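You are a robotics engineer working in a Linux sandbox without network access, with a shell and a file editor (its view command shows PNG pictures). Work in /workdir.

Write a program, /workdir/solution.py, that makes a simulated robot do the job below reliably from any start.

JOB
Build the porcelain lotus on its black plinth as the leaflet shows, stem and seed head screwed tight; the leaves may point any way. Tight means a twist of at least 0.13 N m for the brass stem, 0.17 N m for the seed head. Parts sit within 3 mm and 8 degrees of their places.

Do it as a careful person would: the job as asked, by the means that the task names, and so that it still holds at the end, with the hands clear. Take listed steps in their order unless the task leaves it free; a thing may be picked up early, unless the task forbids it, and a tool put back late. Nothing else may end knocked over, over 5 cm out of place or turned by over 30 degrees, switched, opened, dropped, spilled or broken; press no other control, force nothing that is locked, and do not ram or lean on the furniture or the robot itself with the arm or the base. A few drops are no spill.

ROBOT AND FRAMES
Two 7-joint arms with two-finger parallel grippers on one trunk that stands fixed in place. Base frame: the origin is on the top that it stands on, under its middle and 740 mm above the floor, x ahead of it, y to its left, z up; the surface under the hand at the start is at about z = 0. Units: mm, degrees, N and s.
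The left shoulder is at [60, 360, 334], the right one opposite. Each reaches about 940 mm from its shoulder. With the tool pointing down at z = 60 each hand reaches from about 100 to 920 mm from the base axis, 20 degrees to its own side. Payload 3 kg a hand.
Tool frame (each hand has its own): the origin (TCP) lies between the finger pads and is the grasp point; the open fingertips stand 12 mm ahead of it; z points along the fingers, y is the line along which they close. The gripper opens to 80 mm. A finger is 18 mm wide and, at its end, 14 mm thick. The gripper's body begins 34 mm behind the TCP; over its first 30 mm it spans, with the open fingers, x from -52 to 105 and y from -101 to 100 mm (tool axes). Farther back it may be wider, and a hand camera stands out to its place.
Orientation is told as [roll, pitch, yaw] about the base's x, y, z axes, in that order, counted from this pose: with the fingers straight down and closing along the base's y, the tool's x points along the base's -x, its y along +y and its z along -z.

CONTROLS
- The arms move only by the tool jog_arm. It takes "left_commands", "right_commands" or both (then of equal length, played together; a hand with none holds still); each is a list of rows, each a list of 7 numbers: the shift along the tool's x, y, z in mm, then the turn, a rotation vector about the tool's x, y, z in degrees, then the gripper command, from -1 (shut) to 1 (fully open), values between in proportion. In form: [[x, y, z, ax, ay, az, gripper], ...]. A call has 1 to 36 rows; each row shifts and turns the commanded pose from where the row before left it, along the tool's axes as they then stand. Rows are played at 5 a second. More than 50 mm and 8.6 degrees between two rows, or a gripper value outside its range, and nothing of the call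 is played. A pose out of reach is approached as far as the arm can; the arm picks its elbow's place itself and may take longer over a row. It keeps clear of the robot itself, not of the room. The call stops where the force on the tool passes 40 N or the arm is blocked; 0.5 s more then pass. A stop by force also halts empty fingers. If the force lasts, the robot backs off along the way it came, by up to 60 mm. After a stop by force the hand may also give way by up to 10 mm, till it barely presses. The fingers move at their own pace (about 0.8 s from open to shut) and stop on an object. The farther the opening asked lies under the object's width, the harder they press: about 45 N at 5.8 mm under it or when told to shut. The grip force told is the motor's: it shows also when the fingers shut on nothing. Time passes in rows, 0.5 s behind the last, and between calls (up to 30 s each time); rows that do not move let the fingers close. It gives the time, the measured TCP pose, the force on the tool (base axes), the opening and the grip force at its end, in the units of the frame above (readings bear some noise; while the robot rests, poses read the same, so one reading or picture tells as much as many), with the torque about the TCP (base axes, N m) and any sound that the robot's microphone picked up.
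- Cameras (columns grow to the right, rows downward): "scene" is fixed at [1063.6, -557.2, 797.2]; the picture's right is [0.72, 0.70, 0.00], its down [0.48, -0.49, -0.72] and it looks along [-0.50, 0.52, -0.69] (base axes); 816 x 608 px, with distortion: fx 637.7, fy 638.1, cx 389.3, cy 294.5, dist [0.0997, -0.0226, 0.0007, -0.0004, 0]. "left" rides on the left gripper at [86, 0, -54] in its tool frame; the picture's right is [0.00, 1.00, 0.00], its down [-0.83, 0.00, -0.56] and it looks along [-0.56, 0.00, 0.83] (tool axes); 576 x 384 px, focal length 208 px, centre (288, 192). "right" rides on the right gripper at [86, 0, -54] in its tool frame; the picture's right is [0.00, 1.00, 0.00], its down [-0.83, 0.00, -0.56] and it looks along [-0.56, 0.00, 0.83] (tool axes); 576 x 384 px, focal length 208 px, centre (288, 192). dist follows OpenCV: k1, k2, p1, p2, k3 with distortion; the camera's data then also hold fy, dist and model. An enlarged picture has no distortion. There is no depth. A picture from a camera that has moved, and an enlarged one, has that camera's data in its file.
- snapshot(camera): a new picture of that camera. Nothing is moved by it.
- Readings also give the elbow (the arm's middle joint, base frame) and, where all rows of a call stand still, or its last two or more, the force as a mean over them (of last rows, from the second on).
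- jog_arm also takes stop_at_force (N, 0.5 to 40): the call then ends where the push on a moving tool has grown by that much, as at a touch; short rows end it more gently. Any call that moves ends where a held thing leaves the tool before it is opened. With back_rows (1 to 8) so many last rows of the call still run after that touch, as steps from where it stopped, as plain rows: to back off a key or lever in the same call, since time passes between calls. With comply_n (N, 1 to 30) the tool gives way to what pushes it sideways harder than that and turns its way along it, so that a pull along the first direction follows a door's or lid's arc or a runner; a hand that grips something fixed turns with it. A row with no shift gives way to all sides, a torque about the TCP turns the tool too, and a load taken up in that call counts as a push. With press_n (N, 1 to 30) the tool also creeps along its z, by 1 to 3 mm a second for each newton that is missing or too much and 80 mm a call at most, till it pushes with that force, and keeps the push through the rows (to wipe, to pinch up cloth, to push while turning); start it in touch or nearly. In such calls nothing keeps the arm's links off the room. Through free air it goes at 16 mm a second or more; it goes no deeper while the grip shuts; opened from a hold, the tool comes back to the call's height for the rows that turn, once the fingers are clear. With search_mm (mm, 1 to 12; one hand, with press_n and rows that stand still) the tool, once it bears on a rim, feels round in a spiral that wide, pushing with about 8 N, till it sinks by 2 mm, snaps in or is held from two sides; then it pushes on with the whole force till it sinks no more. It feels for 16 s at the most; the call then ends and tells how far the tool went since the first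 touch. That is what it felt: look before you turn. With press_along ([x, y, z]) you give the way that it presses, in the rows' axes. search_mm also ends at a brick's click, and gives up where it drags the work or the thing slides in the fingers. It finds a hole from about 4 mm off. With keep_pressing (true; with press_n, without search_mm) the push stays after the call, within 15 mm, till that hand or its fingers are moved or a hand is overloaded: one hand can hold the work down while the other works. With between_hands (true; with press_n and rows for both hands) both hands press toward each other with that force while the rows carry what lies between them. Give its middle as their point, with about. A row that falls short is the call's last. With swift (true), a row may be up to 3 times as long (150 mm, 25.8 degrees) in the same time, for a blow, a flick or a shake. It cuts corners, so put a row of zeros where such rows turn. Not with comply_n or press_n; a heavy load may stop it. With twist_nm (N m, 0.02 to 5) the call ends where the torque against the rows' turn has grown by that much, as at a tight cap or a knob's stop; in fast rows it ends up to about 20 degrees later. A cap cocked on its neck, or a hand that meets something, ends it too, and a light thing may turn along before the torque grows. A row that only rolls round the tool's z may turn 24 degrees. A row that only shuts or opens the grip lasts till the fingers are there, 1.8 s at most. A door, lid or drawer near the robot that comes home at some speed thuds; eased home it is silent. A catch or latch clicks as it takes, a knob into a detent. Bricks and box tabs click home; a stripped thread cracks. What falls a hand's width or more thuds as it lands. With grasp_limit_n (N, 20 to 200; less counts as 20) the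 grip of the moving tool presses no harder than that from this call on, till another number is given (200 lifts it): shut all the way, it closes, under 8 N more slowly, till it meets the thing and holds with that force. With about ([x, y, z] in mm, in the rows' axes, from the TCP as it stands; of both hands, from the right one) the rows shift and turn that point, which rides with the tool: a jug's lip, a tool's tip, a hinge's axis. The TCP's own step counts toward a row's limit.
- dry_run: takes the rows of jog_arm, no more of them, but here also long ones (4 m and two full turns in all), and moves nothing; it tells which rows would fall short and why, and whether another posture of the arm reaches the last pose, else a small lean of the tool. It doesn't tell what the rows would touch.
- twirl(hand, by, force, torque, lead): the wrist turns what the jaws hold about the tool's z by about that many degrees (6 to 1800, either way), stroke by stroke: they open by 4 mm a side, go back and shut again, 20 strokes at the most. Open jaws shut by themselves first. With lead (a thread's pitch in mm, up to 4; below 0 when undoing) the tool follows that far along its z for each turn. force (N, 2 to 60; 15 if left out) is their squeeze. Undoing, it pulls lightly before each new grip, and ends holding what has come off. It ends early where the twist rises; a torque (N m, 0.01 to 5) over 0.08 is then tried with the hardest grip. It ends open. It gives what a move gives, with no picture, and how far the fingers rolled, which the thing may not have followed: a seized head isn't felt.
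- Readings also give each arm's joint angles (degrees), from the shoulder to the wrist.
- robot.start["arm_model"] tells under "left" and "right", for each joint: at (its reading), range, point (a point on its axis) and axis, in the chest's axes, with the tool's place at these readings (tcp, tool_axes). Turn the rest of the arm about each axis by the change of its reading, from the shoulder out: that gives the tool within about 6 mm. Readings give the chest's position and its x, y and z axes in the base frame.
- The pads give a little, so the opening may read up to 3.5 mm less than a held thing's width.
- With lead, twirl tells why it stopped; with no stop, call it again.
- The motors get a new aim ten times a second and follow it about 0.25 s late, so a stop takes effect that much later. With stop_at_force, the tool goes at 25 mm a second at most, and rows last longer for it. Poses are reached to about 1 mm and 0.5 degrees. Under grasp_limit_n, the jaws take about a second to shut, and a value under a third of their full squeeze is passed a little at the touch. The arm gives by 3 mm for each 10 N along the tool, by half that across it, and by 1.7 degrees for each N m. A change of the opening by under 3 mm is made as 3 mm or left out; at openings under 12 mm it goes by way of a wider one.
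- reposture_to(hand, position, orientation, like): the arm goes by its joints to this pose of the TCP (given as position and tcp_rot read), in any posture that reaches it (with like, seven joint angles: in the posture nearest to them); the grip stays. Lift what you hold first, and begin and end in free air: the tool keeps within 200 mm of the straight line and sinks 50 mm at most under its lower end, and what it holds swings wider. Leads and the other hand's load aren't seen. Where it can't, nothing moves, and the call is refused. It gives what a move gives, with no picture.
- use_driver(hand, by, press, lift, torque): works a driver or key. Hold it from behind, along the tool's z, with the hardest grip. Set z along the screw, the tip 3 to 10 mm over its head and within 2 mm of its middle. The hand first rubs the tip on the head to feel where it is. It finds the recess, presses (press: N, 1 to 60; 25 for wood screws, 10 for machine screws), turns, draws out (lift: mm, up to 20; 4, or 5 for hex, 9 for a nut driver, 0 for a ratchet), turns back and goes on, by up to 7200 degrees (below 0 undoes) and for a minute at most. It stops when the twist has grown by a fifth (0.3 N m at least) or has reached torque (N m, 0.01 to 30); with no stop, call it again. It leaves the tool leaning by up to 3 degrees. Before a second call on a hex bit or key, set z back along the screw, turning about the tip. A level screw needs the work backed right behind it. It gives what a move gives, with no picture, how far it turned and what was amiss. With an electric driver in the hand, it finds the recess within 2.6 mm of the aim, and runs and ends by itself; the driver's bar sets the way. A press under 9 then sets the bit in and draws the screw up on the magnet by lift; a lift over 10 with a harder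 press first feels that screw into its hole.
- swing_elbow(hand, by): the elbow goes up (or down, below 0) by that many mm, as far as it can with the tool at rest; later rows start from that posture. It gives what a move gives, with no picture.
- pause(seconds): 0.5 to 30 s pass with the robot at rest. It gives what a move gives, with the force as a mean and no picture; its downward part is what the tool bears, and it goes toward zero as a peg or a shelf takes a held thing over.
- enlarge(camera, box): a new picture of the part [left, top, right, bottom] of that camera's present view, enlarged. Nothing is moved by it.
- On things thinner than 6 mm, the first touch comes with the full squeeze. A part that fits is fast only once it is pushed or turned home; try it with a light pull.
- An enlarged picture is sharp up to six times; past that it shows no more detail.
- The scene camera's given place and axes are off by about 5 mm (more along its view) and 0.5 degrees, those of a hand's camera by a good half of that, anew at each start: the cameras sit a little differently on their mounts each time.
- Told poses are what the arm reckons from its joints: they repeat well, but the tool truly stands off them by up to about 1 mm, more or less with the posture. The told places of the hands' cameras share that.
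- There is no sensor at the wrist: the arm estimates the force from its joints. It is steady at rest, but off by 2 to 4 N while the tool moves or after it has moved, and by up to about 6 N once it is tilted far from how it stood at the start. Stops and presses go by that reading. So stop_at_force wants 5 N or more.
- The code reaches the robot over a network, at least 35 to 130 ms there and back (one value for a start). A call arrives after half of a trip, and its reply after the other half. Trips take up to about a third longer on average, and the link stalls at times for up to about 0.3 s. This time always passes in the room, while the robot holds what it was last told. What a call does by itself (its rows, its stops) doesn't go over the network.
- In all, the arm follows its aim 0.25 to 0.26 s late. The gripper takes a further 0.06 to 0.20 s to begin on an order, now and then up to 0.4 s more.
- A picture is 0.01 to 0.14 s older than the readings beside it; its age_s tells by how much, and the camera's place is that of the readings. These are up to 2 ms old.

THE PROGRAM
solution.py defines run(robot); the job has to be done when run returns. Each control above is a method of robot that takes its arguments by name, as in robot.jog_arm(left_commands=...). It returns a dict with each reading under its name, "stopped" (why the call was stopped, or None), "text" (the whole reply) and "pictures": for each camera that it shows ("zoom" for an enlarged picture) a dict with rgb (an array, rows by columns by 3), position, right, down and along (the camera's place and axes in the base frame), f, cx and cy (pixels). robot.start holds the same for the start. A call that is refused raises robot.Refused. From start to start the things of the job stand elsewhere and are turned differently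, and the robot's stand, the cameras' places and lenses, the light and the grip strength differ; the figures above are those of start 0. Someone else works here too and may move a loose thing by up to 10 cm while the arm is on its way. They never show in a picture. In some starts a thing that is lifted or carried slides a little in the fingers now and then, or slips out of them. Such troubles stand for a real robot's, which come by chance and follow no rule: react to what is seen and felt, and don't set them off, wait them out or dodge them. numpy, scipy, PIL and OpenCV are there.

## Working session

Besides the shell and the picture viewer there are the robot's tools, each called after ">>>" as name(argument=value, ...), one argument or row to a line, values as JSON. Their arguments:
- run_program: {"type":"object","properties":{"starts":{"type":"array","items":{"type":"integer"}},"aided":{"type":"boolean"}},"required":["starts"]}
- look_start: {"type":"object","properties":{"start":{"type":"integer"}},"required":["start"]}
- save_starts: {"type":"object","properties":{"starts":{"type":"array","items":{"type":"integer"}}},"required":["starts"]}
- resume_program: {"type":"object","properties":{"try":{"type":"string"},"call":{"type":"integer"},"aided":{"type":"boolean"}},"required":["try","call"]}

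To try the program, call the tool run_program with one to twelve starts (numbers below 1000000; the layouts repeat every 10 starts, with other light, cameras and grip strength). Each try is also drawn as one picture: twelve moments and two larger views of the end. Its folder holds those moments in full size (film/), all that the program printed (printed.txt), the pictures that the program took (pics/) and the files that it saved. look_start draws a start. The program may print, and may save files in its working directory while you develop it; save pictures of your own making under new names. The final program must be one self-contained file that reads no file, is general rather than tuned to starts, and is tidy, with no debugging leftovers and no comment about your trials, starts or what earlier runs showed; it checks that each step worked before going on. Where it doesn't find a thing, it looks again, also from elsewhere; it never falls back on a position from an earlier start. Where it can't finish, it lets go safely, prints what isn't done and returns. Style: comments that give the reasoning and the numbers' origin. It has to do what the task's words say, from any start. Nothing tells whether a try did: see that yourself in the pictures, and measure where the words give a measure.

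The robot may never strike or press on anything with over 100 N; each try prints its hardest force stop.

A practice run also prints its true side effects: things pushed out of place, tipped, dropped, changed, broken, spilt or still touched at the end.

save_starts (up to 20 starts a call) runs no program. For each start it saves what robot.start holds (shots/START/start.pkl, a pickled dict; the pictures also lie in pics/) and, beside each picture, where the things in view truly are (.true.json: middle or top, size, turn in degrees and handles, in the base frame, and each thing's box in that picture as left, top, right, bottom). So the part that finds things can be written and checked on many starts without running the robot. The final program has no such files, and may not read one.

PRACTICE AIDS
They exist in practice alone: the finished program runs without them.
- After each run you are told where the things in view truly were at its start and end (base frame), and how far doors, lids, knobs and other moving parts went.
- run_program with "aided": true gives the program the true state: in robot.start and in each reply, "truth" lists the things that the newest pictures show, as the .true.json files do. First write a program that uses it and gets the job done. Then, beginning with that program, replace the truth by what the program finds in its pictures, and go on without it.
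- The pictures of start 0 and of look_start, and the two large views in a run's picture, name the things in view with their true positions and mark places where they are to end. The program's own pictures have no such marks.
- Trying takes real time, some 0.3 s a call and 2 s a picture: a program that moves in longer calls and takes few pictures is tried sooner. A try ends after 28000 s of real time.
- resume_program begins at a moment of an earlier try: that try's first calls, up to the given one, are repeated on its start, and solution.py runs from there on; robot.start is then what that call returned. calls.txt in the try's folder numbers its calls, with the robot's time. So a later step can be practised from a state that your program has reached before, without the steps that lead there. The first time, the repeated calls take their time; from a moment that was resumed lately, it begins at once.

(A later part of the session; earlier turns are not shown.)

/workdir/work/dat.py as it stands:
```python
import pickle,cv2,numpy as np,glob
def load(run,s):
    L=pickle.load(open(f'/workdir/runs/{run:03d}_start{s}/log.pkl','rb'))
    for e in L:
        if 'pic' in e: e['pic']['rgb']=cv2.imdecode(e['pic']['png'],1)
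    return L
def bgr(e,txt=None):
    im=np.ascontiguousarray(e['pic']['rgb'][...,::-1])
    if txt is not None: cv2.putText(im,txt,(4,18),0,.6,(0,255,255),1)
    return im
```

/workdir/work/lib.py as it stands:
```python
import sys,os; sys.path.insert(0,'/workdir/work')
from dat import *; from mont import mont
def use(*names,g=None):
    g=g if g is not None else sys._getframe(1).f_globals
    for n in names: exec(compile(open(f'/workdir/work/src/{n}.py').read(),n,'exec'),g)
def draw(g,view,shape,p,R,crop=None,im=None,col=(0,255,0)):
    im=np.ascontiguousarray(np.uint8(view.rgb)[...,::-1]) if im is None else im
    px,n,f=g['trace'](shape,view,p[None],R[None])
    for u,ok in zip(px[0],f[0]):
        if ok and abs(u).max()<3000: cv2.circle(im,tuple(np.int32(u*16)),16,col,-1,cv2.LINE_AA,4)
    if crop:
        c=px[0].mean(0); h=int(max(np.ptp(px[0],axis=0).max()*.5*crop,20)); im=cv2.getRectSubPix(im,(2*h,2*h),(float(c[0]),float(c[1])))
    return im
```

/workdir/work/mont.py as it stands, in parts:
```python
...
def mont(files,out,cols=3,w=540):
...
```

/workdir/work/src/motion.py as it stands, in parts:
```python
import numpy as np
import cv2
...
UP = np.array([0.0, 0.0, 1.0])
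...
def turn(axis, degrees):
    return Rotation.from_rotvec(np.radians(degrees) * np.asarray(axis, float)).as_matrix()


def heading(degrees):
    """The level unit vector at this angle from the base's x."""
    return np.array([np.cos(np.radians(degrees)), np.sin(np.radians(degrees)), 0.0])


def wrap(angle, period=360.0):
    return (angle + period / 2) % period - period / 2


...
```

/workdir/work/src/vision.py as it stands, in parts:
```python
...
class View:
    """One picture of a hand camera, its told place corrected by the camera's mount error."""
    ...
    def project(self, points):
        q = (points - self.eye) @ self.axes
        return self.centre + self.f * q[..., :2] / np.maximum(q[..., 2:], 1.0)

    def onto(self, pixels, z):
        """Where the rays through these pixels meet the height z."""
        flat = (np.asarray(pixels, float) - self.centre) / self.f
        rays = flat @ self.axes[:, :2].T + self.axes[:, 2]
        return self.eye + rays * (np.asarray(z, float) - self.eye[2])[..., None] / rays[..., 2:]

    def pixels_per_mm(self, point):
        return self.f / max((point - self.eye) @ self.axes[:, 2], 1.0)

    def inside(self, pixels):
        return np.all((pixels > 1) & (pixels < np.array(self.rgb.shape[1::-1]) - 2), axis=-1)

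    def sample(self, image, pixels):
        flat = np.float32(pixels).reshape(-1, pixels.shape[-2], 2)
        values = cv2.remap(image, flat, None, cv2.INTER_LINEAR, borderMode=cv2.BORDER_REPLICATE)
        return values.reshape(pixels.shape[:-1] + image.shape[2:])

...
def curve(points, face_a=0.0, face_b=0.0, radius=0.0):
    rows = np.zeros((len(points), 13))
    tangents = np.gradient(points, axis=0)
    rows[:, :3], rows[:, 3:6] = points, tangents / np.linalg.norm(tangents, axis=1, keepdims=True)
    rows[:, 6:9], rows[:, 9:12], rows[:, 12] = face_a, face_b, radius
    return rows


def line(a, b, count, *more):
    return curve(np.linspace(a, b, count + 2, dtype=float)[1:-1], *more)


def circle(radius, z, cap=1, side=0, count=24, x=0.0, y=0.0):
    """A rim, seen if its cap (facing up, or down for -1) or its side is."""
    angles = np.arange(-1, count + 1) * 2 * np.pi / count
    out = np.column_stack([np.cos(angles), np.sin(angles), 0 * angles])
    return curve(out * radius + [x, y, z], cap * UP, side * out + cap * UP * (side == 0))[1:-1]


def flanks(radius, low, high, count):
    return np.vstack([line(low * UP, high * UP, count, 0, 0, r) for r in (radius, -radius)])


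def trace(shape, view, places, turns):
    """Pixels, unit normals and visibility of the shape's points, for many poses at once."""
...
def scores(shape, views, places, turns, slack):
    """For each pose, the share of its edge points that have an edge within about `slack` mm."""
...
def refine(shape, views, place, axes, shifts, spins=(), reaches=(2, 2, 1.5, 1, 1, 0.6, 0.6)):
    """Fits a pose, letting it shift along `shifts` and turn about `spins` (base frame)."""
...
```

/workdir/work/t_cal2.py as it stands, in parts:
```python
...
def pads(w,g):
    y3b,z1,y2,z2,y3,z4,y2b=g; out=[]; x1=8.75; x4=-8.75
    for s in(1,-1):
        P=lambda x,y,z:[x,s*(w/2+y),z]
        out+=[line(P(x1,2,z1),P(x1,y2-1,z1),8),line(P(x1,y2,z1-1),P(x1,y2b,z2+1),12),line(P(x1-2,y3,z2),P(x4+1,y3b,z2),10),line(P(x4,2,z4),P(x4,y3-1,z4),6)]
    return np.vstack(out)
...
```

View /workdir/work/a.png

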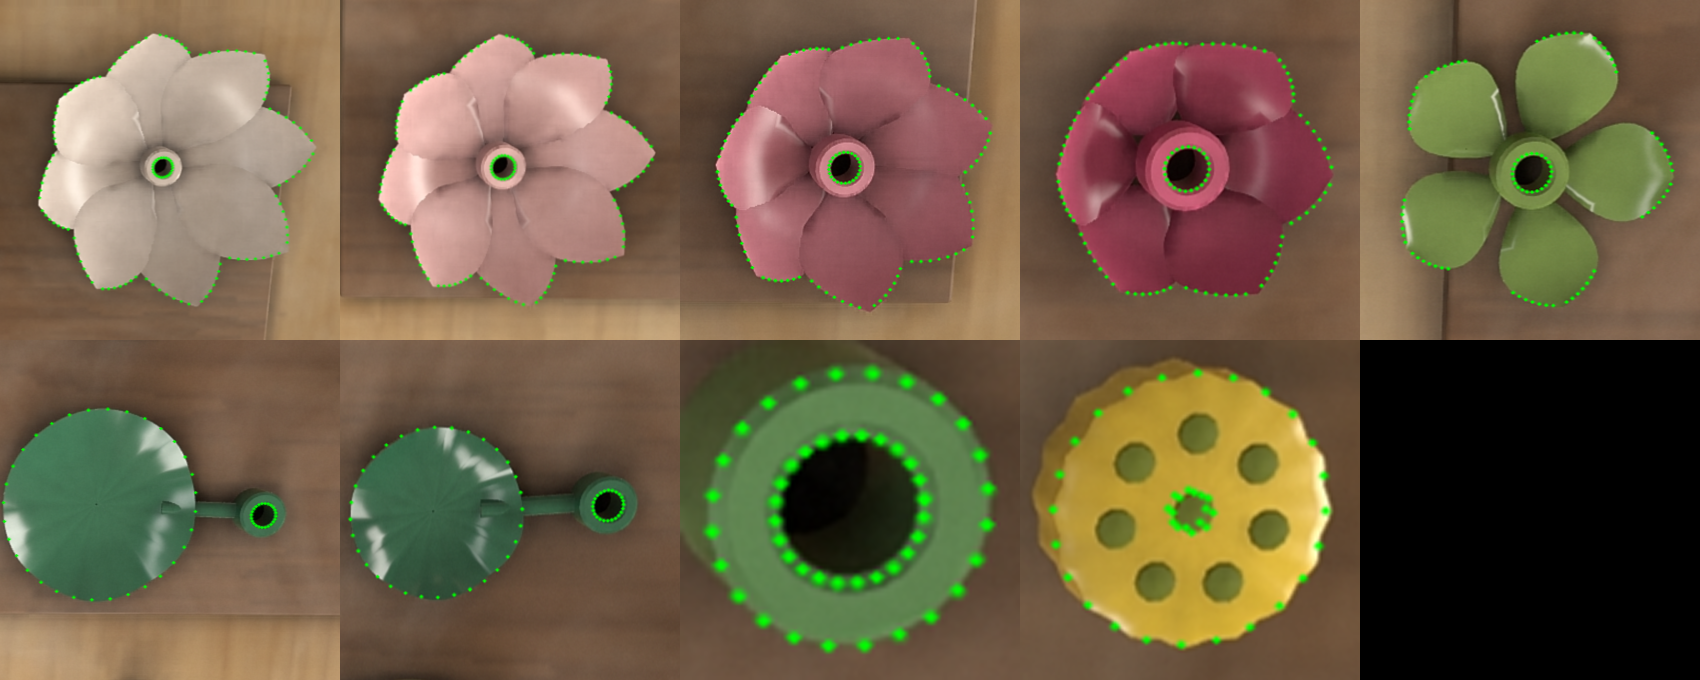

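```bash
cd /workdir/work; cat > src/parts.py <<'E'


# ---------------------------------------------------------------- the parts
# Sizes are in mm, measured on the parts. A part's origin is the middle of its underside, z runs
# along its bore, and x points to a petal's tip or to the leaf's blade.

def hub(height):
    """An 18 mm hub with a 9 mm bore; both edges lie 1 mm down, under their chamfers."""
    return np.vstack([circle(4.5, height - 1), circle(9.0, height - 1, side=1)])


def petals(count, radius, height, inward, downward, breadth=1.0):
    """The rim from each tip toward the next notch; it falls inward and downward as a parabola."""
    s = np.linspace(0, 1, 9)
    r, z = radius - inward[0] * s - inward[1] * s ** 2, height - downward[0] * s - downward[1] * s ** 2
    angles = [(k + way * breadth * s / 2) * 2 * np.pi / count for k in range(count) for way in (1, -1)]
    return np.vstack([curve(np.column_stack([r * np.cos(a), r * np.sin(a), z]))[1:-1] for a in angles])


def blade(middle, radius):
    stalk = [line([10, y, 7], [middle - radius, y, 7], 5) for y in (-2.5, 2.5)]
    return np.vstack([circle(radius, 11.3, count=40, x=middle), *stalk])


def box_top(half, z):
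    return np.vstack([line(half * (heading(a) - heading(a + 90)) + z * UP,
                           half * (heading(a) + heading(a + 90)) + z * UP, 14) for a in (0, 90, 180, 270)])


@dataclass(eq=False)
class Kind:
    name: str
    colour: tuple       # log(red / green), log(blue / green), log(green), less those of the table
    size: float         # radius of its patch of colour, seen from above
    reach: float        # how far it extends from its axis
    top: float          # its height
    shape: np.ndarray
    height: float = 0   # what it adds to the stack
    period: float = 0   # the turn that repeats its outline; 0 if it is round


STEM_LENGTH, PLINTH_TOP, STUD_TOP = 181.0, 30.0, 41.0
FOOT = np.vstack([circle(12, 16, side=1), circle(11.7, 0.5, cap=-1, side=1), flanks(12, 0, 16, 3)])
TIP = np.vstack([circle(2.9, STEM_LENGTH, count=12), circle(3.8, STEM_LENGTH - 1.2, side=1, count=16),
                 flanks(3.9, STEM_LENGTH - 11, STEM_LENGTH - 1, 4), flanks(4, 135, STEM_LENGTH - 11, 8)])
STUD = np.vstack([circle(2.9, STUD_TOP, count=12), circle(3.8, STUD_TOP - 1.2, side=1, count=16),
                  circle(3.9, PLINTH_TOP, cap=-1, side=1, count=16)])
SEEDS = np.vstack([circle(2, 26, count=8, x=x, y=y)
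                   for x, y, _ in [0 * UP] + [7.7 * heading(k * 360 / 7) for k in range(7)]])

PLINTH = Kind('plinth', (-0.16, 0.25, -0.73), 55, 78, STUD_TOP,
              np.vstack([box_top(55, PLINTH_TOP - 1), STUD]), period=90)
STEM = Kind('stem', (0.2, -0.45, -0.7), 12, 12, STEM_LENGTH, np.vstack([FOOT, flanks(4, 20, 135, 16), TIP]), 16)
BEAD = Kind('bead', (-0.40, -0.15, -0.40), 9, 9, 18,
            np.vstack([hub(18), circle(9, 1, cap=-1, side=1), circle(4.5, 1, cap=-1), flanks(9, 1, 17, 6)]), 18)
LARGE_LEAF = Kind('large leaf', (-0.67, -0.04, -0.40), 38, 102, 14, np.vstack([hub(14), blade(64.3, 38.1)]), 14, 360)
SMALL_LEAF = Kind('small leaf', (-0.67, -0.04, -0.40), 27, 80, 14, np.vstack([hub(14), blade(53.2, 27.1)]), 14, 360)
SEPALS = Kind('sepal ring', (-0.32, -0.32, -0.16), 32, 36, 12,
              np.vstack([hub(12), petals(5, 35.7, 9.5, (2.6, 2.3), (0.4, 2.3), 0.62)]), 12, 72)
WIDEST = Kind('widest ring', (-0.09, 0.20, 0.06), 56, 62, 43,
              np.vstack([hub(15), petals(8, 61.7, 42.8, (5.5, 4.1), (12.8, 9.6))]), 15, 45)
WIDE = Kind('wide ring', (0.06, 0.24, -0.12), 47, 52, 39,
            np.vstack([hub(15), petals(8, 51.9, 38.6, (4.6, 3.2), (12.2, 8.7))]), 15, 45)
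NARROW = Kind('narrow ring', (0.30, 0.35, -0.56), 38, 41, 32,
              np.vstack([hub(15), petals(7, 40.8, 31.6, (3.6, 1.8), (9.3, 7.4))]), 15, 360 / 7)
SMALLEST = Kind('smallest ring', (0.62, 0.52, -1.17), 27, 29, 24,
                np.vstack([hub(15), petals(6, 28.9, 23.8, (2.5, 0.4), (6.3, 5.4))]), 15, 60)
SEED_HEAD = Kind('seed head', (-0.02, -0.66, 0.03), 13, 14, 26,
                 np.vstack([circle(13.4, 25, side=1, count=32), SEEDS]), 26, 360 / 7)
LEAVES, RINGS = (LARGE_LEAF, SMALL_LEAF), (WIDEST, WIDE, NARROW, SMALLEST)
KINDS = (PLINTH, STEM, BEAD, *LEAVES, SEPALS, *RINGS, SEED_HEAD)

WOODS = [(0, 0, 0), (0.06, 0.04, -0.5), (0.08, 0.0, -1.1), (0.22, -0.14, -0.35)]    # table, board, shade, floor
PALETTE = WOODS + sorted({kind.colour for kind in KINDS})
GREENS = [PALETTE.index(kind.colour) for kind in (BEAD, LARGE_LEAF, SEPALS)]


@dataclass
class Part:
    kind: Kind
    place: np.ndarray
    axes: np.ndarray

    @property
    def tilt(self):
        return np.degrees(np.arccos(np.clip(self.axes[2, 2], -1, 1)))

    @property
    def yaw(self):
        a = self.axes
        return np.degrees(np.arctan2(a[1, 0] - a[0, 1], a[0, 0] + a[1, 1]))

    def at(self, z, x=0.0):
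        return self.place + self.axes @ [x, 0, z]

    def score(self, views, shape=None):
        return scores(self.kind.shape if shape is None else shape, views, self.place[None], self.axes[None], 0.3)[0]


# ---------------------------------------------------------------- finding them

def grid(*axes):
    return np.stack(np.meshgrid(*axes, indexing='ij'), -1).reshape(-1, len(axes)).astype(float)


def steps(limit, step):
    return np.arange(-limit, limit + step / 2, step)


def log_colour(rgb):
    red, green, blue = np.moveaxis(np.log(rgb + 4), -1, 0)
    return np.stack([red - green, blue - green, green], -1)


def table_colour(view):
    """The bare table is the brighter half of what lies in front of the robot. Colours are told
    against it, which takes out the light's strength and the camera's cast."""
    pixels = view.project(grid(np.arange(330, 690, 8), steps(550, 8), [0]))
    colours = log_colour(view.sample(view.rgb, pixels[view.inside(pixels) & (pixels[:, 1] < FINGER_ROW)]))
    return np.median(colours[colours[:, 2] > np.percentile(colours[:, 2], 55)], axis=0)


def classify(colours):
    """Index of the nearest colour of the palette; brightness counts little, as shade changes it."""
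    weights = np.float32([1, 1, 0.25])
    palette = np.float32(PALETTE) * weights
    return ((palette ** 2).sum(1) - 2 * (colours * weights) @ palette.T).argmin(-1)


FINGER_ROW = 236        # the fingers begin below this row of a hand camera's whole picture


class Survey:
    """A whole picture, sorted by colour and redrawn as a map of the table at 2 mm a cell."""

    def __init__(self, view, table):
        self.view = view
        self.labels = np.uint8(classify(log_colour(view.rgb) - table))
        self.labels[FINGER_ROW:] = 0
        xs, ys = np.arange(60, 780, 2), view.eye[1] + steps(420, 2)
        self.cells = grid(xs, ys, [20]).reshape(len(xs), len(ys), 3)
        self.map = self.labels_at(self.cells)
        self.leaflet = self.find_leaflet()
        self.map[self.leaflet] = 0

    def labels_at(self, points):
        return cv2.remap(self.labels, np.float32(self.view.project(points)), None, cv2.INTER_NEAREST)

    def find_leaflet(self):
        """Cells hidden by the leaflet: a white patch that is longer than any part."""
        white = np.uint8(self.map == PALETTE.index(WIDEST.colour))
        white = cv2.morphologyEx(white, cv2.MORPH_CLOSE, np.ones((3, 3), np.uint8))
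        hidden = np.zeros_like(white)
        for outline in cv2.findContours(white, cv2.RETR_EXTERNAL, cv2.CHAIN_APPROX_SIMPLE)[0]:
            if max(cv2.minAreaRect(outline)[1]) * 2 > 190:
                cv2.fillConvexPoly(hidden, cv2.convexHull(outline), 1)
        return hidden > 0

    def spots(self, kind):
        """Likely places of such a part, best first: a disc of its size full of its colour, with
        little of that colour around it."""
        label = PALETTE.index(kind.colour)
        if kind is STEM:
            merit = np.mean([self.labels_at(self.cells + UP * z) == label for z in range(0, 170, 12)], axis=0)
            merit = cv2.GaussianBlur(merit * ~self.leaflet, (0, 0), 0.8)
        else:
            def share(mask, inner, outer):
                r = np.hypot(*np.meshgrid(*[steps(2 * int(outer / 2), 2)] * 2))
                kernel = np.float32((r >= inner) & (r <= outer))
                return cv2.filter2D(np.float32(mask), -1, kernel / kernel.sum())
            like = np.isin(self.map, GREENS) if kind is BEAD else self.map == label
            own = (like + 1.0 * (self.map == label)) / 2
            merit = share(own, 0, kind.size) - share(like, kind.size + 4, 1.2 * kind.size + 8)
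        found = []
        while merit.max() > 0.25 and len(found) < 6:
            found.append(self.cells[np.unravel_index(merit.argmax(), merit.shape)])
            merit[np.linalg.norm(self.cells - found[-1], axis=-1) < max(kind.size, 16)] = 0
        return found


def best_pose(shape, views, places, turns, slack):
    places, turns = np.broadcast_arrays(np.asarray(places)[..., None], turns)
    best = scores(shape, views, places[..., 0], turns, slack).argmax()
    return places[best, :, 0], turns[best]


def leanings(limit, step):
    """Rotations that lean the z axis every way, by up to `limit` degrees."""
    leans = grid(steps(limit, step), steps(limit, step), [0])
    return turn(leans[np.linalg.norm(leans, axis=1) <= limit + 1], 1)


def spins(period, step):
    return turn(grid([0], [0], np.arange(0, max(period, 1), step)), 1)


def dark_spots(view, near, within):
    """Pixels that may be a hub's bore: much darker than the ring around them."""
    scale, grey = view.pixels_per_mm(near), view.even.sum(2)
    depth = cv2.GaussianBlur(grey, (0, 0), 6 * scale) / (cv2.GaussianBlur(grey, (0, 0), 2 * scale) + 0.15)
    rows, columns = np.nonzero((depth == cv2.dilate(depth, np.ones((15, 15)))) & (depth > 1.15))
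    spots = np.column_stack([columns, rows])[np.argsort(-depth[rows, columns])]
    return spots[np.linalg.norm(spots - view.project(near), axis=1) < within * scale][:4]


def patch_middle(kind, views, near, table):
    """The middle of a small part, from its patch of colour in two views."""
    matrix, vector = 1e-3 * np.eye(3), 1e-3 * near
    for view in views:
        labels = classify(log_colour(cv2.blur(view.rgb, (5, 5))) - table)
        patch = np.isin(labels, GREENS if kind is BEAD else PALETTE.index(kind.colour))
        outlines = cv2.findContours(np.uint8(patch), cv2.RETR_EXTERNAL, cv2.CHAIN_APPROX_SIMPLE)[0]
        least = (0.7 * kind.size * view.pixels_per_mm(near)) ** 2
        middles = [np.array([m['m10'], m['m01']]) / m['m00']
                   for m in (cv2.moments(cv2.convexHull(o)) for o in outlines) if m['m00'] > least]
        if middles:
            ray = view.onto(min(middles, key=lambda m: np.linalg.norm(m - view.project(near))), 0) - view.eye
            across = np.eye(3) - np.outer(ray, ray) / (ray @ ray)
            matrix, vector = matrix + across, vector + across @ view.eye
    return np.linalg.solve(matrix, vector)


def first_guesses(kind, views, near, table):
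    """Rough poses of a part near this place. Things rest on the table or on a 10 mm board."""
    level = np.eye(3)[None]
    if kind is PLINTH:
        places = near * [1, 1, 0] + grid(steps(21, 3), steps(21, 3), [0])
        place, _ = best_pose(STUD, views, near * [1, 1, 0] + grid(steps(24, 1), steps(24, 1), [0]), level, 1)
        yield best_pose(kind.shape, views, place, spins(90, 2), 2)
    elif kind is STEM:
        yield best_pose(kind.shape, views, near * [1, 1, 0] + grid(steps(18, 1.5), steps(18, 1.5), [0, 10]), level, 1)
    if kind in (BEAD, SEED_HEAD):
        middle = patch_middle(kind, views, near, table)
        if kind is BEAD:
            turns = leanings(96, 8)
            yield best_pose(kind.shape, views, middle - 9 * turns[:, :, 2], turns, 1.5)
        else:
            places = middle - 24 * UP + grid(steps(3, 1), steps(3, 1), steps(6, 3))
            place, _ = best_pose(kind.shape[:40], views, places, level, 1)
            yield best_pose(kind.shape, views, place, spins(kind.period, 5), 1)
    if kind not in (PLINTH, STEM, SEED_HEAD):
        for pixel in dark_spots(views[0], near, kind.reach - kind.size + 25):
            tops = views[0].onto(pixel, np.arange(8.0, 70.0, 2.0))
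            top, _ = best_pose(hub(0), views, tops, level, 1.5)
            top, _ = refine(hub(0), views, top, np.eye(3), np.eye(3), reaches=(2, 1.5, 1))
            if scores(hub(0), views, top[None], level, 0.5)[0] > 0.3:
                leans = level if kind is BEAD else leanings(27, 9 if kind in LEAVES else 4.5)
                turns = (leans[:, None] @ spins(kind.period, 3)).reshape(-1, 3, 3)
                yield best_pose(kind.shape[::2], views, top - kind.height * turns[:, :, 2], turns, 2)


def colour_fits(part, view, table):
    """Whether the part has its kind's colour. The hubs of the leaves and of the sepal ring look
    much like beads, so a bead must also stand clear of other green."""
    kind = part.kind
    if kind in (PLINTH, STEM):
        return True
    pixels = trace(kind.shape, view, part.place[None], part.axes[None])[0][0]
    middle = pixels.mean(0) if kind is not BEAD else view.project(part.at(9))
    colours = log_colour(view.sample(view.rgb, middle + 0.85 * (pixels - middle))) - table
    seen = PALETTE[classify(np.median(colours, axis=0))]
    if kind is not BEAD:
        return seen == kind.colour
    around = part.at(9) + 20 * np.array([heading(a) for a in range(0, 360, 10)])
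    green = np.isin(classify(log_colour(view.sample(view.rgb, view.project(around))) - table), GREENS)
    return seen in (BEAD.colour, SEPALS.colour) and green.mean() < 0.4


def recognise(kind, views, near, table):
    """The pose of such a part near this place, from two enlarged views; None if it isn't there."""
    found = []
    for place, axes in first_guesses(kind, views, near, table):
        free = [UP] if kind is PLINTH else axes.T[:3 if kind.period else 2]
        part = Part(kind, *refine(kind.shape, views, place, axes, np.eye(3), free))
        if colour_fits(part, views[0], table):
            found.append((part.score(views), part))
    return max(found, key=lambda pair: pair[0], default=(0, None))
E
sed -i 's/^import numpy as np$/from dataclasses import dataclass\n\nimport numpy as np/' src/motion.py
cat >> src/vision.py <<'E'


def pad_edges(opening):
    """Edges of the black finger pads (tool frame) that a hand camera sees: the tip, the two
    seams with the white finger, and the far lower edge."""
    edges = [([8.75, 2, 8.5], [8.75, 8.7, 8.5], 8), ([8.75, 9.75, 7.5], [8.75, 9.75, -7], 12),
             ([6.7, 7.45, -8], [-7.7, 7.45, -8], 10), ([-8.75, 2, -6.75], [-8.75, 6.4, -6.75], 6)]
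    return np.vstack([line(*((np.array([a, b]) + [0, opening / 2, 0]) * [1, side, 1]), count)
                      for a, b, count in edges for side in (1, -1)])


def mount_error(picture, tool_place, tool_axes, opening):
    """How far the camera truly sits from its told place (shift, turn; its own axes), from where
    its picture shows the pads. Only the roll of the turn can be told from them."""
    view, shape = View(picture, np.zeros(6)), pad_edges(opening)
    shifts = grid(steps(9, 1), steps(9, 1), steps(15, 1.5)) @ view.axes.T
    place, axes = best_pose(shape, [view], tool_place + shifts, tool_axes[None], 0.9)
    place, axes = refine(shape, [view], place, axes, np.eye(3), view.axes[:, 2], (1.5, 1, 1, 0.5, 0.5))
    back = tool_axes @ axes.T
    eye = tool_place + back @ (view.eye - place)
    error = np.r_[(eye - view.eye) @ view.axes, Rotation.from_matrix(back).as_rotvec(degrees=True) @ view.axes]
    return error, scores(shape, [view], place[None], axes[None], 0.2)[0]
E
cat > t_find.py <<'E'
from lib import *
import time
use('motion','vision','parts')
cal=pickle.load(open('cal.pkl','rb'))
NAMES={'plinth':PLINTH,'brass':STEM,'bead':BEAD,'large':LARGE_LEAF,'small lotus':SMALL_LEAF,'sepal':SEPALS,'widest':WIDEST,'wide p':WIDE,'narrow':NARROW,'smallest':SMALLEST,'seed':SEED_HEAD}
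OFF={LARGE_LEAF:46.5,SMALL_LEAF:35.5,NARROW:2,SEPALS:3.1}
def kind_of(n): return next((k for s,k in NAMES.items() if s in n),None)
a=np.column_stack([[0,1,0],[-.8271,0,-.5621],[-.5621,0,.8271]])
from collections import defaultdict
E=defaultdict(list); TM=defaultdict(list); ims=[]; CE=[]; WR=defaultdict(list)
for s in range(20,30):
    L=load(14,s); M={}; TB={}; SV={}
    for h in('left','right'):
        e=next(e for e in L if e['hand']==h and e['tag']=='fingers'); c=e['pic']; R=np.column_stack([c['right'],c['down'],c['along']])@a.T
        t=time.time(); M[h],sc=mount_error(c,c['position']-R@[86.3,0,-54.5],R,80); TM['cal'].append(time.time()-t); CE.append(np.r_[M[h]-cal[s,h][:6],sc])
        e=next(e for e in L if e['hand']==h and e['tag']=='survey'); v=View(e['pic'],M[h]); TB[h]=table_colour(v); t=time.time(); SV[h]=Survey(v,TB[h]); TM['survey'].append(time.time()-t)
        for k in KINDS:
            if k is not PLINTH and (k in (STEM,BEAD,*LEAVES,SEPALS))!=(h=='right'): continue
            T=[np.array(t['centre'])+(17.8*heading(t['yaw']) if k in LEAVES else 0) for t in e['truth'] if kind_of(t['name']) is k]; t=time.time(); sp=SV[h].spots(k); TM['spots'].append(time.time()-t)
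            d=[int(min([np.hypot(*(p-q)[:2]) for q in T],default=999)) for p in sp]
            if sum(x<22 for x in d[:len(T)])<len(T): print('spots',s,h,k.name,len(T),d)
            E['extra '+k.name].append(len(sp)-len(T))
    for i,e in enumerate(L):
        if not e['tag'].startswith('A '): continue
        h=e['hand']; k=kind_of(e['tag']); V=[View(x['pic'],M[h]) for x in L[i:i+2]]; c=(V[0].eye+V[1].eye)/2+[50,0,0]
        t=min([t for t in L[i-1]['truth'] if kind_of(t['name']) is k],key=lambda t:np.hypot(*(t['centre']-c)[:2]))
        near=np.array([*t['centre'][:2],20])+[4,-5,0]+(17.8*heading(t['yaw']) if k in LEAVES else 0); t0=time.time(); sc,P=recognise(k,V,near,TB[h]); TM[k.name].append(time.time()-t0)
        if P is None: print('MISS',s,k.name); continue
        err=np.r_[P.at(k.top/2,OFF.get(k,0))-t['centre'],wrap(P.yaw-t['yaw'],k.period) if k.period else 0,P.tilt-t['tilt'],sc]; E[k.name].append(err)
        if abs(err[:3]).max()>2.5 or abs(err[3:5]).max()>3.5 or t['tilt']: print(s,k.name,t['tilt'],err.round(2)); ims.append(draw(globals(),V[0],k.shape,P.place,P.axes,crop=1.4))
        for k2 in KINDS:
            if k2 is not k and s%3==0:
                n2=P.at(10) if k2 is BEAD else near
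                WR[k2.name].append((round(recognise(k2,V,n2,TB[h])[0],2),k.name))
print('cal',np.mean(CE,0).round(2),np.std(CE,0).round(2),np.min(CE,0)[-1])
for n,v in E.items():
    if n.startswith('extra'): print(n,max(v),end='; ')
print()
for n,v in E.items():
    if not n.startswith('extra'): v=np.array(v); print(f'{n:14s}',len(v),'mean',v.mean(0).round(2),'max',abs(v).max(0)[:5].round(1),'min sc',v[:,5].min().round(2),'wrong',[(float(a),b) for a,b in sorted(WR[n])[-1:]])
print({k:round(max(v),2) for k,v in TM.items()})
if ims: mont(ims[:18],'a.png',6,280)
E
python3 t_find.py
```

```text
spots 20 right bead 3 [4, 3, 66, 83, 102]
20 sepal ring 0 [5.93 3.22 0.99 0.17 1.11 0.75]
20 narrow ring 0 [ 2.58 -0.37  0.22  0.03  1.18  0.84]
20 seed head 0 [0.97 0.58 2.89 0.51 1.66 0.84]
spots 21 right small leaf 1 [93, 2, 105, 121]
21 sepal ring 0 [ 3.12 -1.36  0.74  0.54  1.86  0.75]
21 narrow ring 0 [2.76 3.06 2.37 0.21 1.26 0.81]
21 seed head 0 [0.16 0.3  2.68 0.44 1.79 0.85]
spots 22 right small leaf 1 [91, 2, 105, 119]
22 sepal ring 0 [3.67 2.32 0.62 0.27 0.71 0.77]
22 narrow ring 0 [3.79 2.6  1.37 0.59 1.13 0.83]
23 bead 90 [ -1.12  -2.1    6.42   0.   -19.13   0.48]
23 sepal ring 0 [ 1.78  3.8   0.78 -0.18  0.62  0.78]
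23 narrow ring 6 [ 0.36 -1.39  0.65 -0.11 -0.32  0.8 ]
24 small leaf 0 [ 0.39 -0.13  0.44 -0.63  4.01  0.75]
24 sepal ring 0 [2.49 3.04 1.52 0.31 0.23 0.79]
24 narrow ring 0 [ 3.13 -1.9   0.38 -0.07  0.43  0.8 ]
spots 25 right bead 3 [2, 1, 67, 2, 84, 181]
25 narrow ring 0 [ 4.56 -1.86  1.01 -0.46  0.84  0.83]
26 bead 0 [-1.45 -1.04  3.28  0.    0.38  0.77]
26 widest ring 21 [ 0.75 -0.32  0.7  -1.37  0.07  0.85]
26 seed head 0 [ 0.62 -0.56  2.62  0.14  1.82  0.84]
27 bead 90 [ -1.48   0.05   4.78   0.   -19.9    0.48]
27 widest ring 9 [ 1.19 -0.03  0.74 -0.32 -1.09  0.87]
27 narrow ring 0 [ 2.42  3.42  0.26 -0.35  0.98  0.83]
spots 28 left seed head 1 []
spots 28 right bead 3 [2, 2, 78, 82, 109, 117]
28 bead 90 [  0.09   0.54   3.82   0.   -20.34   0.49]
28 sepal ring 0 [ 3.24 -1.58 -0.29  0.08  1.07  0.81]
28 narrow ring 0 [ 3.9   3.34 -1.11 -0.12  1.92  0.82]
spots 29 right bead 3 [1, 3, 81, 77, 137, 113]
29 sepal ring 0 [ 1.61  2.61  1.18 -0.42  1.09  0.77]
29 seed head 0 [-0.64 -1.02  2.59 -0.08  1.49  0.87]
cal [ 0.06 -0.06  0.03 -0.04 -0.02  0.01  0.9 ] [0.3  0.16 0.07 0.1  0.13 0.07 0.01] 0.8819894692290217
extra plinth 1; extra widest ring 2; extra wide ring 0; extra narrow ring 1; extra smallest ring 0; extra seed head 0; extra stem 5; extra bead 3; extra large leaf 2; extra small leaf 4; extra sepal ring 0; 
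stem           10 mean [-0.05 -0.35  0.48  0.    0.16  0.7 ] max [1.3 1.7 1.2 0.  0.3] min sc 0.67 wrong [(0.27, 'widest ring')]
bead           30 mean [ 0.02 -0.27  1.67  0.   -1.56  0.73] max [ 1.6  2.1  6.4  0.  20.3] min sc 0.48 wrong [(0.79, 'stem')]
large leaf     10 mean [-0.29 -0.06  0.51 -0.31  0.98  0.77] max [2.1 1.2 1.3 0.6 1.9] min sc 0.75 wrong [(0.0, 'widest ring')]
small leaf     10 mean [-0.11 -0.17  0.66 -0.29  1.78  0.77] max [2.2 1.3 1.4 0.6 4. ] min sc 0.75 wrong [(0.54, 'large leaf')]
sepal ring     10 mean [2.4  1.39 0.7  0.08 1.06 0.78] max [5.9 3.8 1.5 0.5 1.9] min sc 0.75 wrong [(0.0, 'widest ring')]
widest ring    10 mean [ 0.4  -0.03  0.36 -0.24  0.4   0.85] max [1.2 1.1 0.9 1.4 1.2] min sc 0.81 wrong [(0.0, 'wide ring')]
wide ring      10 mean [ 0.61  0.12  0.1  -0.02  0.89  0.87] max [1.7 1.5 0.9 0.7 1.2] min sc 0.81 wrong [(0.0, 'widest ring')]
narrow ring    10 mean [2.76 0.38 0.65 0.01 0.93 0.82] max [4.6 3.4 2.4 0.6 1.9] min sc 0.8 wrong [(0.36, 'smallest ring')]
smallest ring  10 mean [ 0.58 -0.02  0.79 -0.1   1.66  0.81] max [1.9 1.5 1.8 0.9 2.5] min sc 0.78 wrong [(0.0, 'widest ring')]
seed head      10 mean [ 0.7  -0.09  2.26 -0.02  1.84  0.83] max [1.9 1.3 2.9 0.5 2.2] min sc 0.73 wrong [(0.0, 'widest ring')]
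{'cal': 0.31, 'survey': 0.02, 'spots': 0.1, 'stem': 0.14, 'bead': 0.23, 'large leaf': 0.34, 'small leaf': 0.34, 'sepal ring': 0.28, 'widest ring': 0.3, 'wide ring': 0.3, 'narrow ring': 0.34, 'smallest ring': 0.27, 'seed head': 0.12}
```

```bash
cd /workdir/work; ls -la . src ../runs | head -120
```

```text
.:
total 14100
drwxr-xr-x 3 agent agent    4096 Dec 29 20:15 .
drwxr-xr-x 7 agent agent    4096 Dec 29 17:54 ..
-rw-r--r-- 1 agent agent 1710825 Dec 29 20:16 a.png
-rw-r--r-- 1 agent agent 2012998 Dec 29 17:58 b.png
-rw-r--r-- 1 agent agent    3228 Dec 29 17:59 base0.py
-rw-r--r-- 1 agent agent 2242688 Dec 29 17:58 c.png
-rw-r--r-- 1 agent agent    2293 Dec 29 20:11 cal.pkl
-rw-r--r-- 1 agent agent    2293 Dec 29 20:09 cal_plinth.pkl
-rw-r--r-- 1 agent agent     386 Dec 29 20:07 dat.py
-rw-r--r-- 1 agent agent    1706 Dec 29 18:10 kin.py
-rw-r--r-- 1 agent agent 2160278 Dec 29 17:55 leaf.png
-rw-r--r-- 1 agent agent     744 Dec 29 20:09 lib.py
-rw-r--r-- 1 agent agent 3166453 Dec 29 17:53 m0.png
-rw-r--r-- 1 agent agent 3062128 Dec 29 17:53 m1.png
-rw-r--r-- 1 agent agent     736 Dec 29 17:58 mont.py
-rw-r--r-- 1 agent agent     747 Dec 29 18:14 side.py
drwxr-xr-x 2 agent agent    4096 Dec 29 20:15 src
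-rw-r--r-- 1 agent agent    1485 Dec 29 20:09 t_cal.py
-rw-r--r-- 1 agent agent    3392 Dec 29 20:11 t_cal2.py
-rw-r--r-- 1 agent agent    3281 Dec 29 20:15 t_find.py
-rw-r--r-- 1 agent agent     582 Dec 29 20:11 t_set.py
-rw-r--r-- 1 agent agent    2848 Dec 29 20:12 t_shape.py

../runs:
total 108
drwxr-xr-x 27 agent agent 4096 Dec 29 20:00 .
drwxr-xr-x  7 agent agent 4096 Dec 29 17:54 ..
drwxr-xr-x  3 agent agent 4096 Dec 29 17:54 002_start3
drwxr-xr-x  4 agent agent 4096 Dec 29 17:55 003_start4
drwxr-xr-x  4 agent agent 4096 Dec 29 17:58 004_start4
drwxr-xr-x  4 agent agent 4096 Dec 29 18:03 005_start4
drwxr-xr-x  4 agent agent 4096 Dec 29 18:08 006_start4
drwxr-xr-x  4 agent agent 4096 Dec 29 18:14 007_start4
drwxr-xr-x  4 agent agent 4096 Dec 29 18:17 008_start4
drwxr-xr-x  4 agent agent 4096 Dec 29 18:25 009_start4
drwxr-xr-x  4 agent agent 4096 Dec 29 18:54 010_start4
drwxr-xr-x  4 agent agent 4096 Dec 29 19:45 011_start4
drwxr-xr-x  4 agent agent 4096 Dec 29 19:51 012_start4
drwxr-xr-x  4 agent agent 4096 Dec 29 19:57 013_start0
drwxr-xr-x  4 agent agent 4096 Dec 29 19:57 013_start1
drwxr-xr-x  4 agent agent 4096 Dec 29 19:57 013_start2
drwxr-xr-x  4 agent agent 4096 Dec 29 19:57 013_start3
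drwxr-xr-x  4 agent agent 4096 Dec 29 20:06 014_start20
drwxr-xr-x  4 agent agent 4096 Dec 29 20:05 014_start21
drwxr-xr-x  4 agent agent 4096 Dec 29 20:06 014_start22
drwxr-xr-x  4 agent agent 4096 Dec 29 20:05 014_start23
drwxr-xr-x  4 agent agent 4096 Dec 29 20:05 014_start24
drwxr-xr-x  4 agent agent 4096 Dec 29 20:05 014_start25
drwxr-xr-x  4 agent agent 4096 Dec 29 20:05 014_start26
drwxr-xr-x  4 agent agent 4096 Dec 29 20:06 014_start27
drwxr-xr-x  4 agent agent 4096 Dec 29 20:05 014_start28
drwxr-xr-x  4 agent agent 4096 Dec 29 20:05 014_start29

src:
total 48
drwxr-xr-x 2 agent agent  4096 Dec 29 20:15 .
drwxr-xr-x 3 agent agent  4096 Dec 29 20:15 ..
-rw-r--r-- 1 agent agent  5197 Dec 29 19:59 data1.py
-rw-r--r-- 1 agent agent  3700 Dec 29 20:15 motion.py
-rw-r--r-- 1 agent agent 14080 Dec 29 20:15 parts.py
-rw-r--r-- 1 agent agent  8642 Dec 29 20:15 vision.py
```

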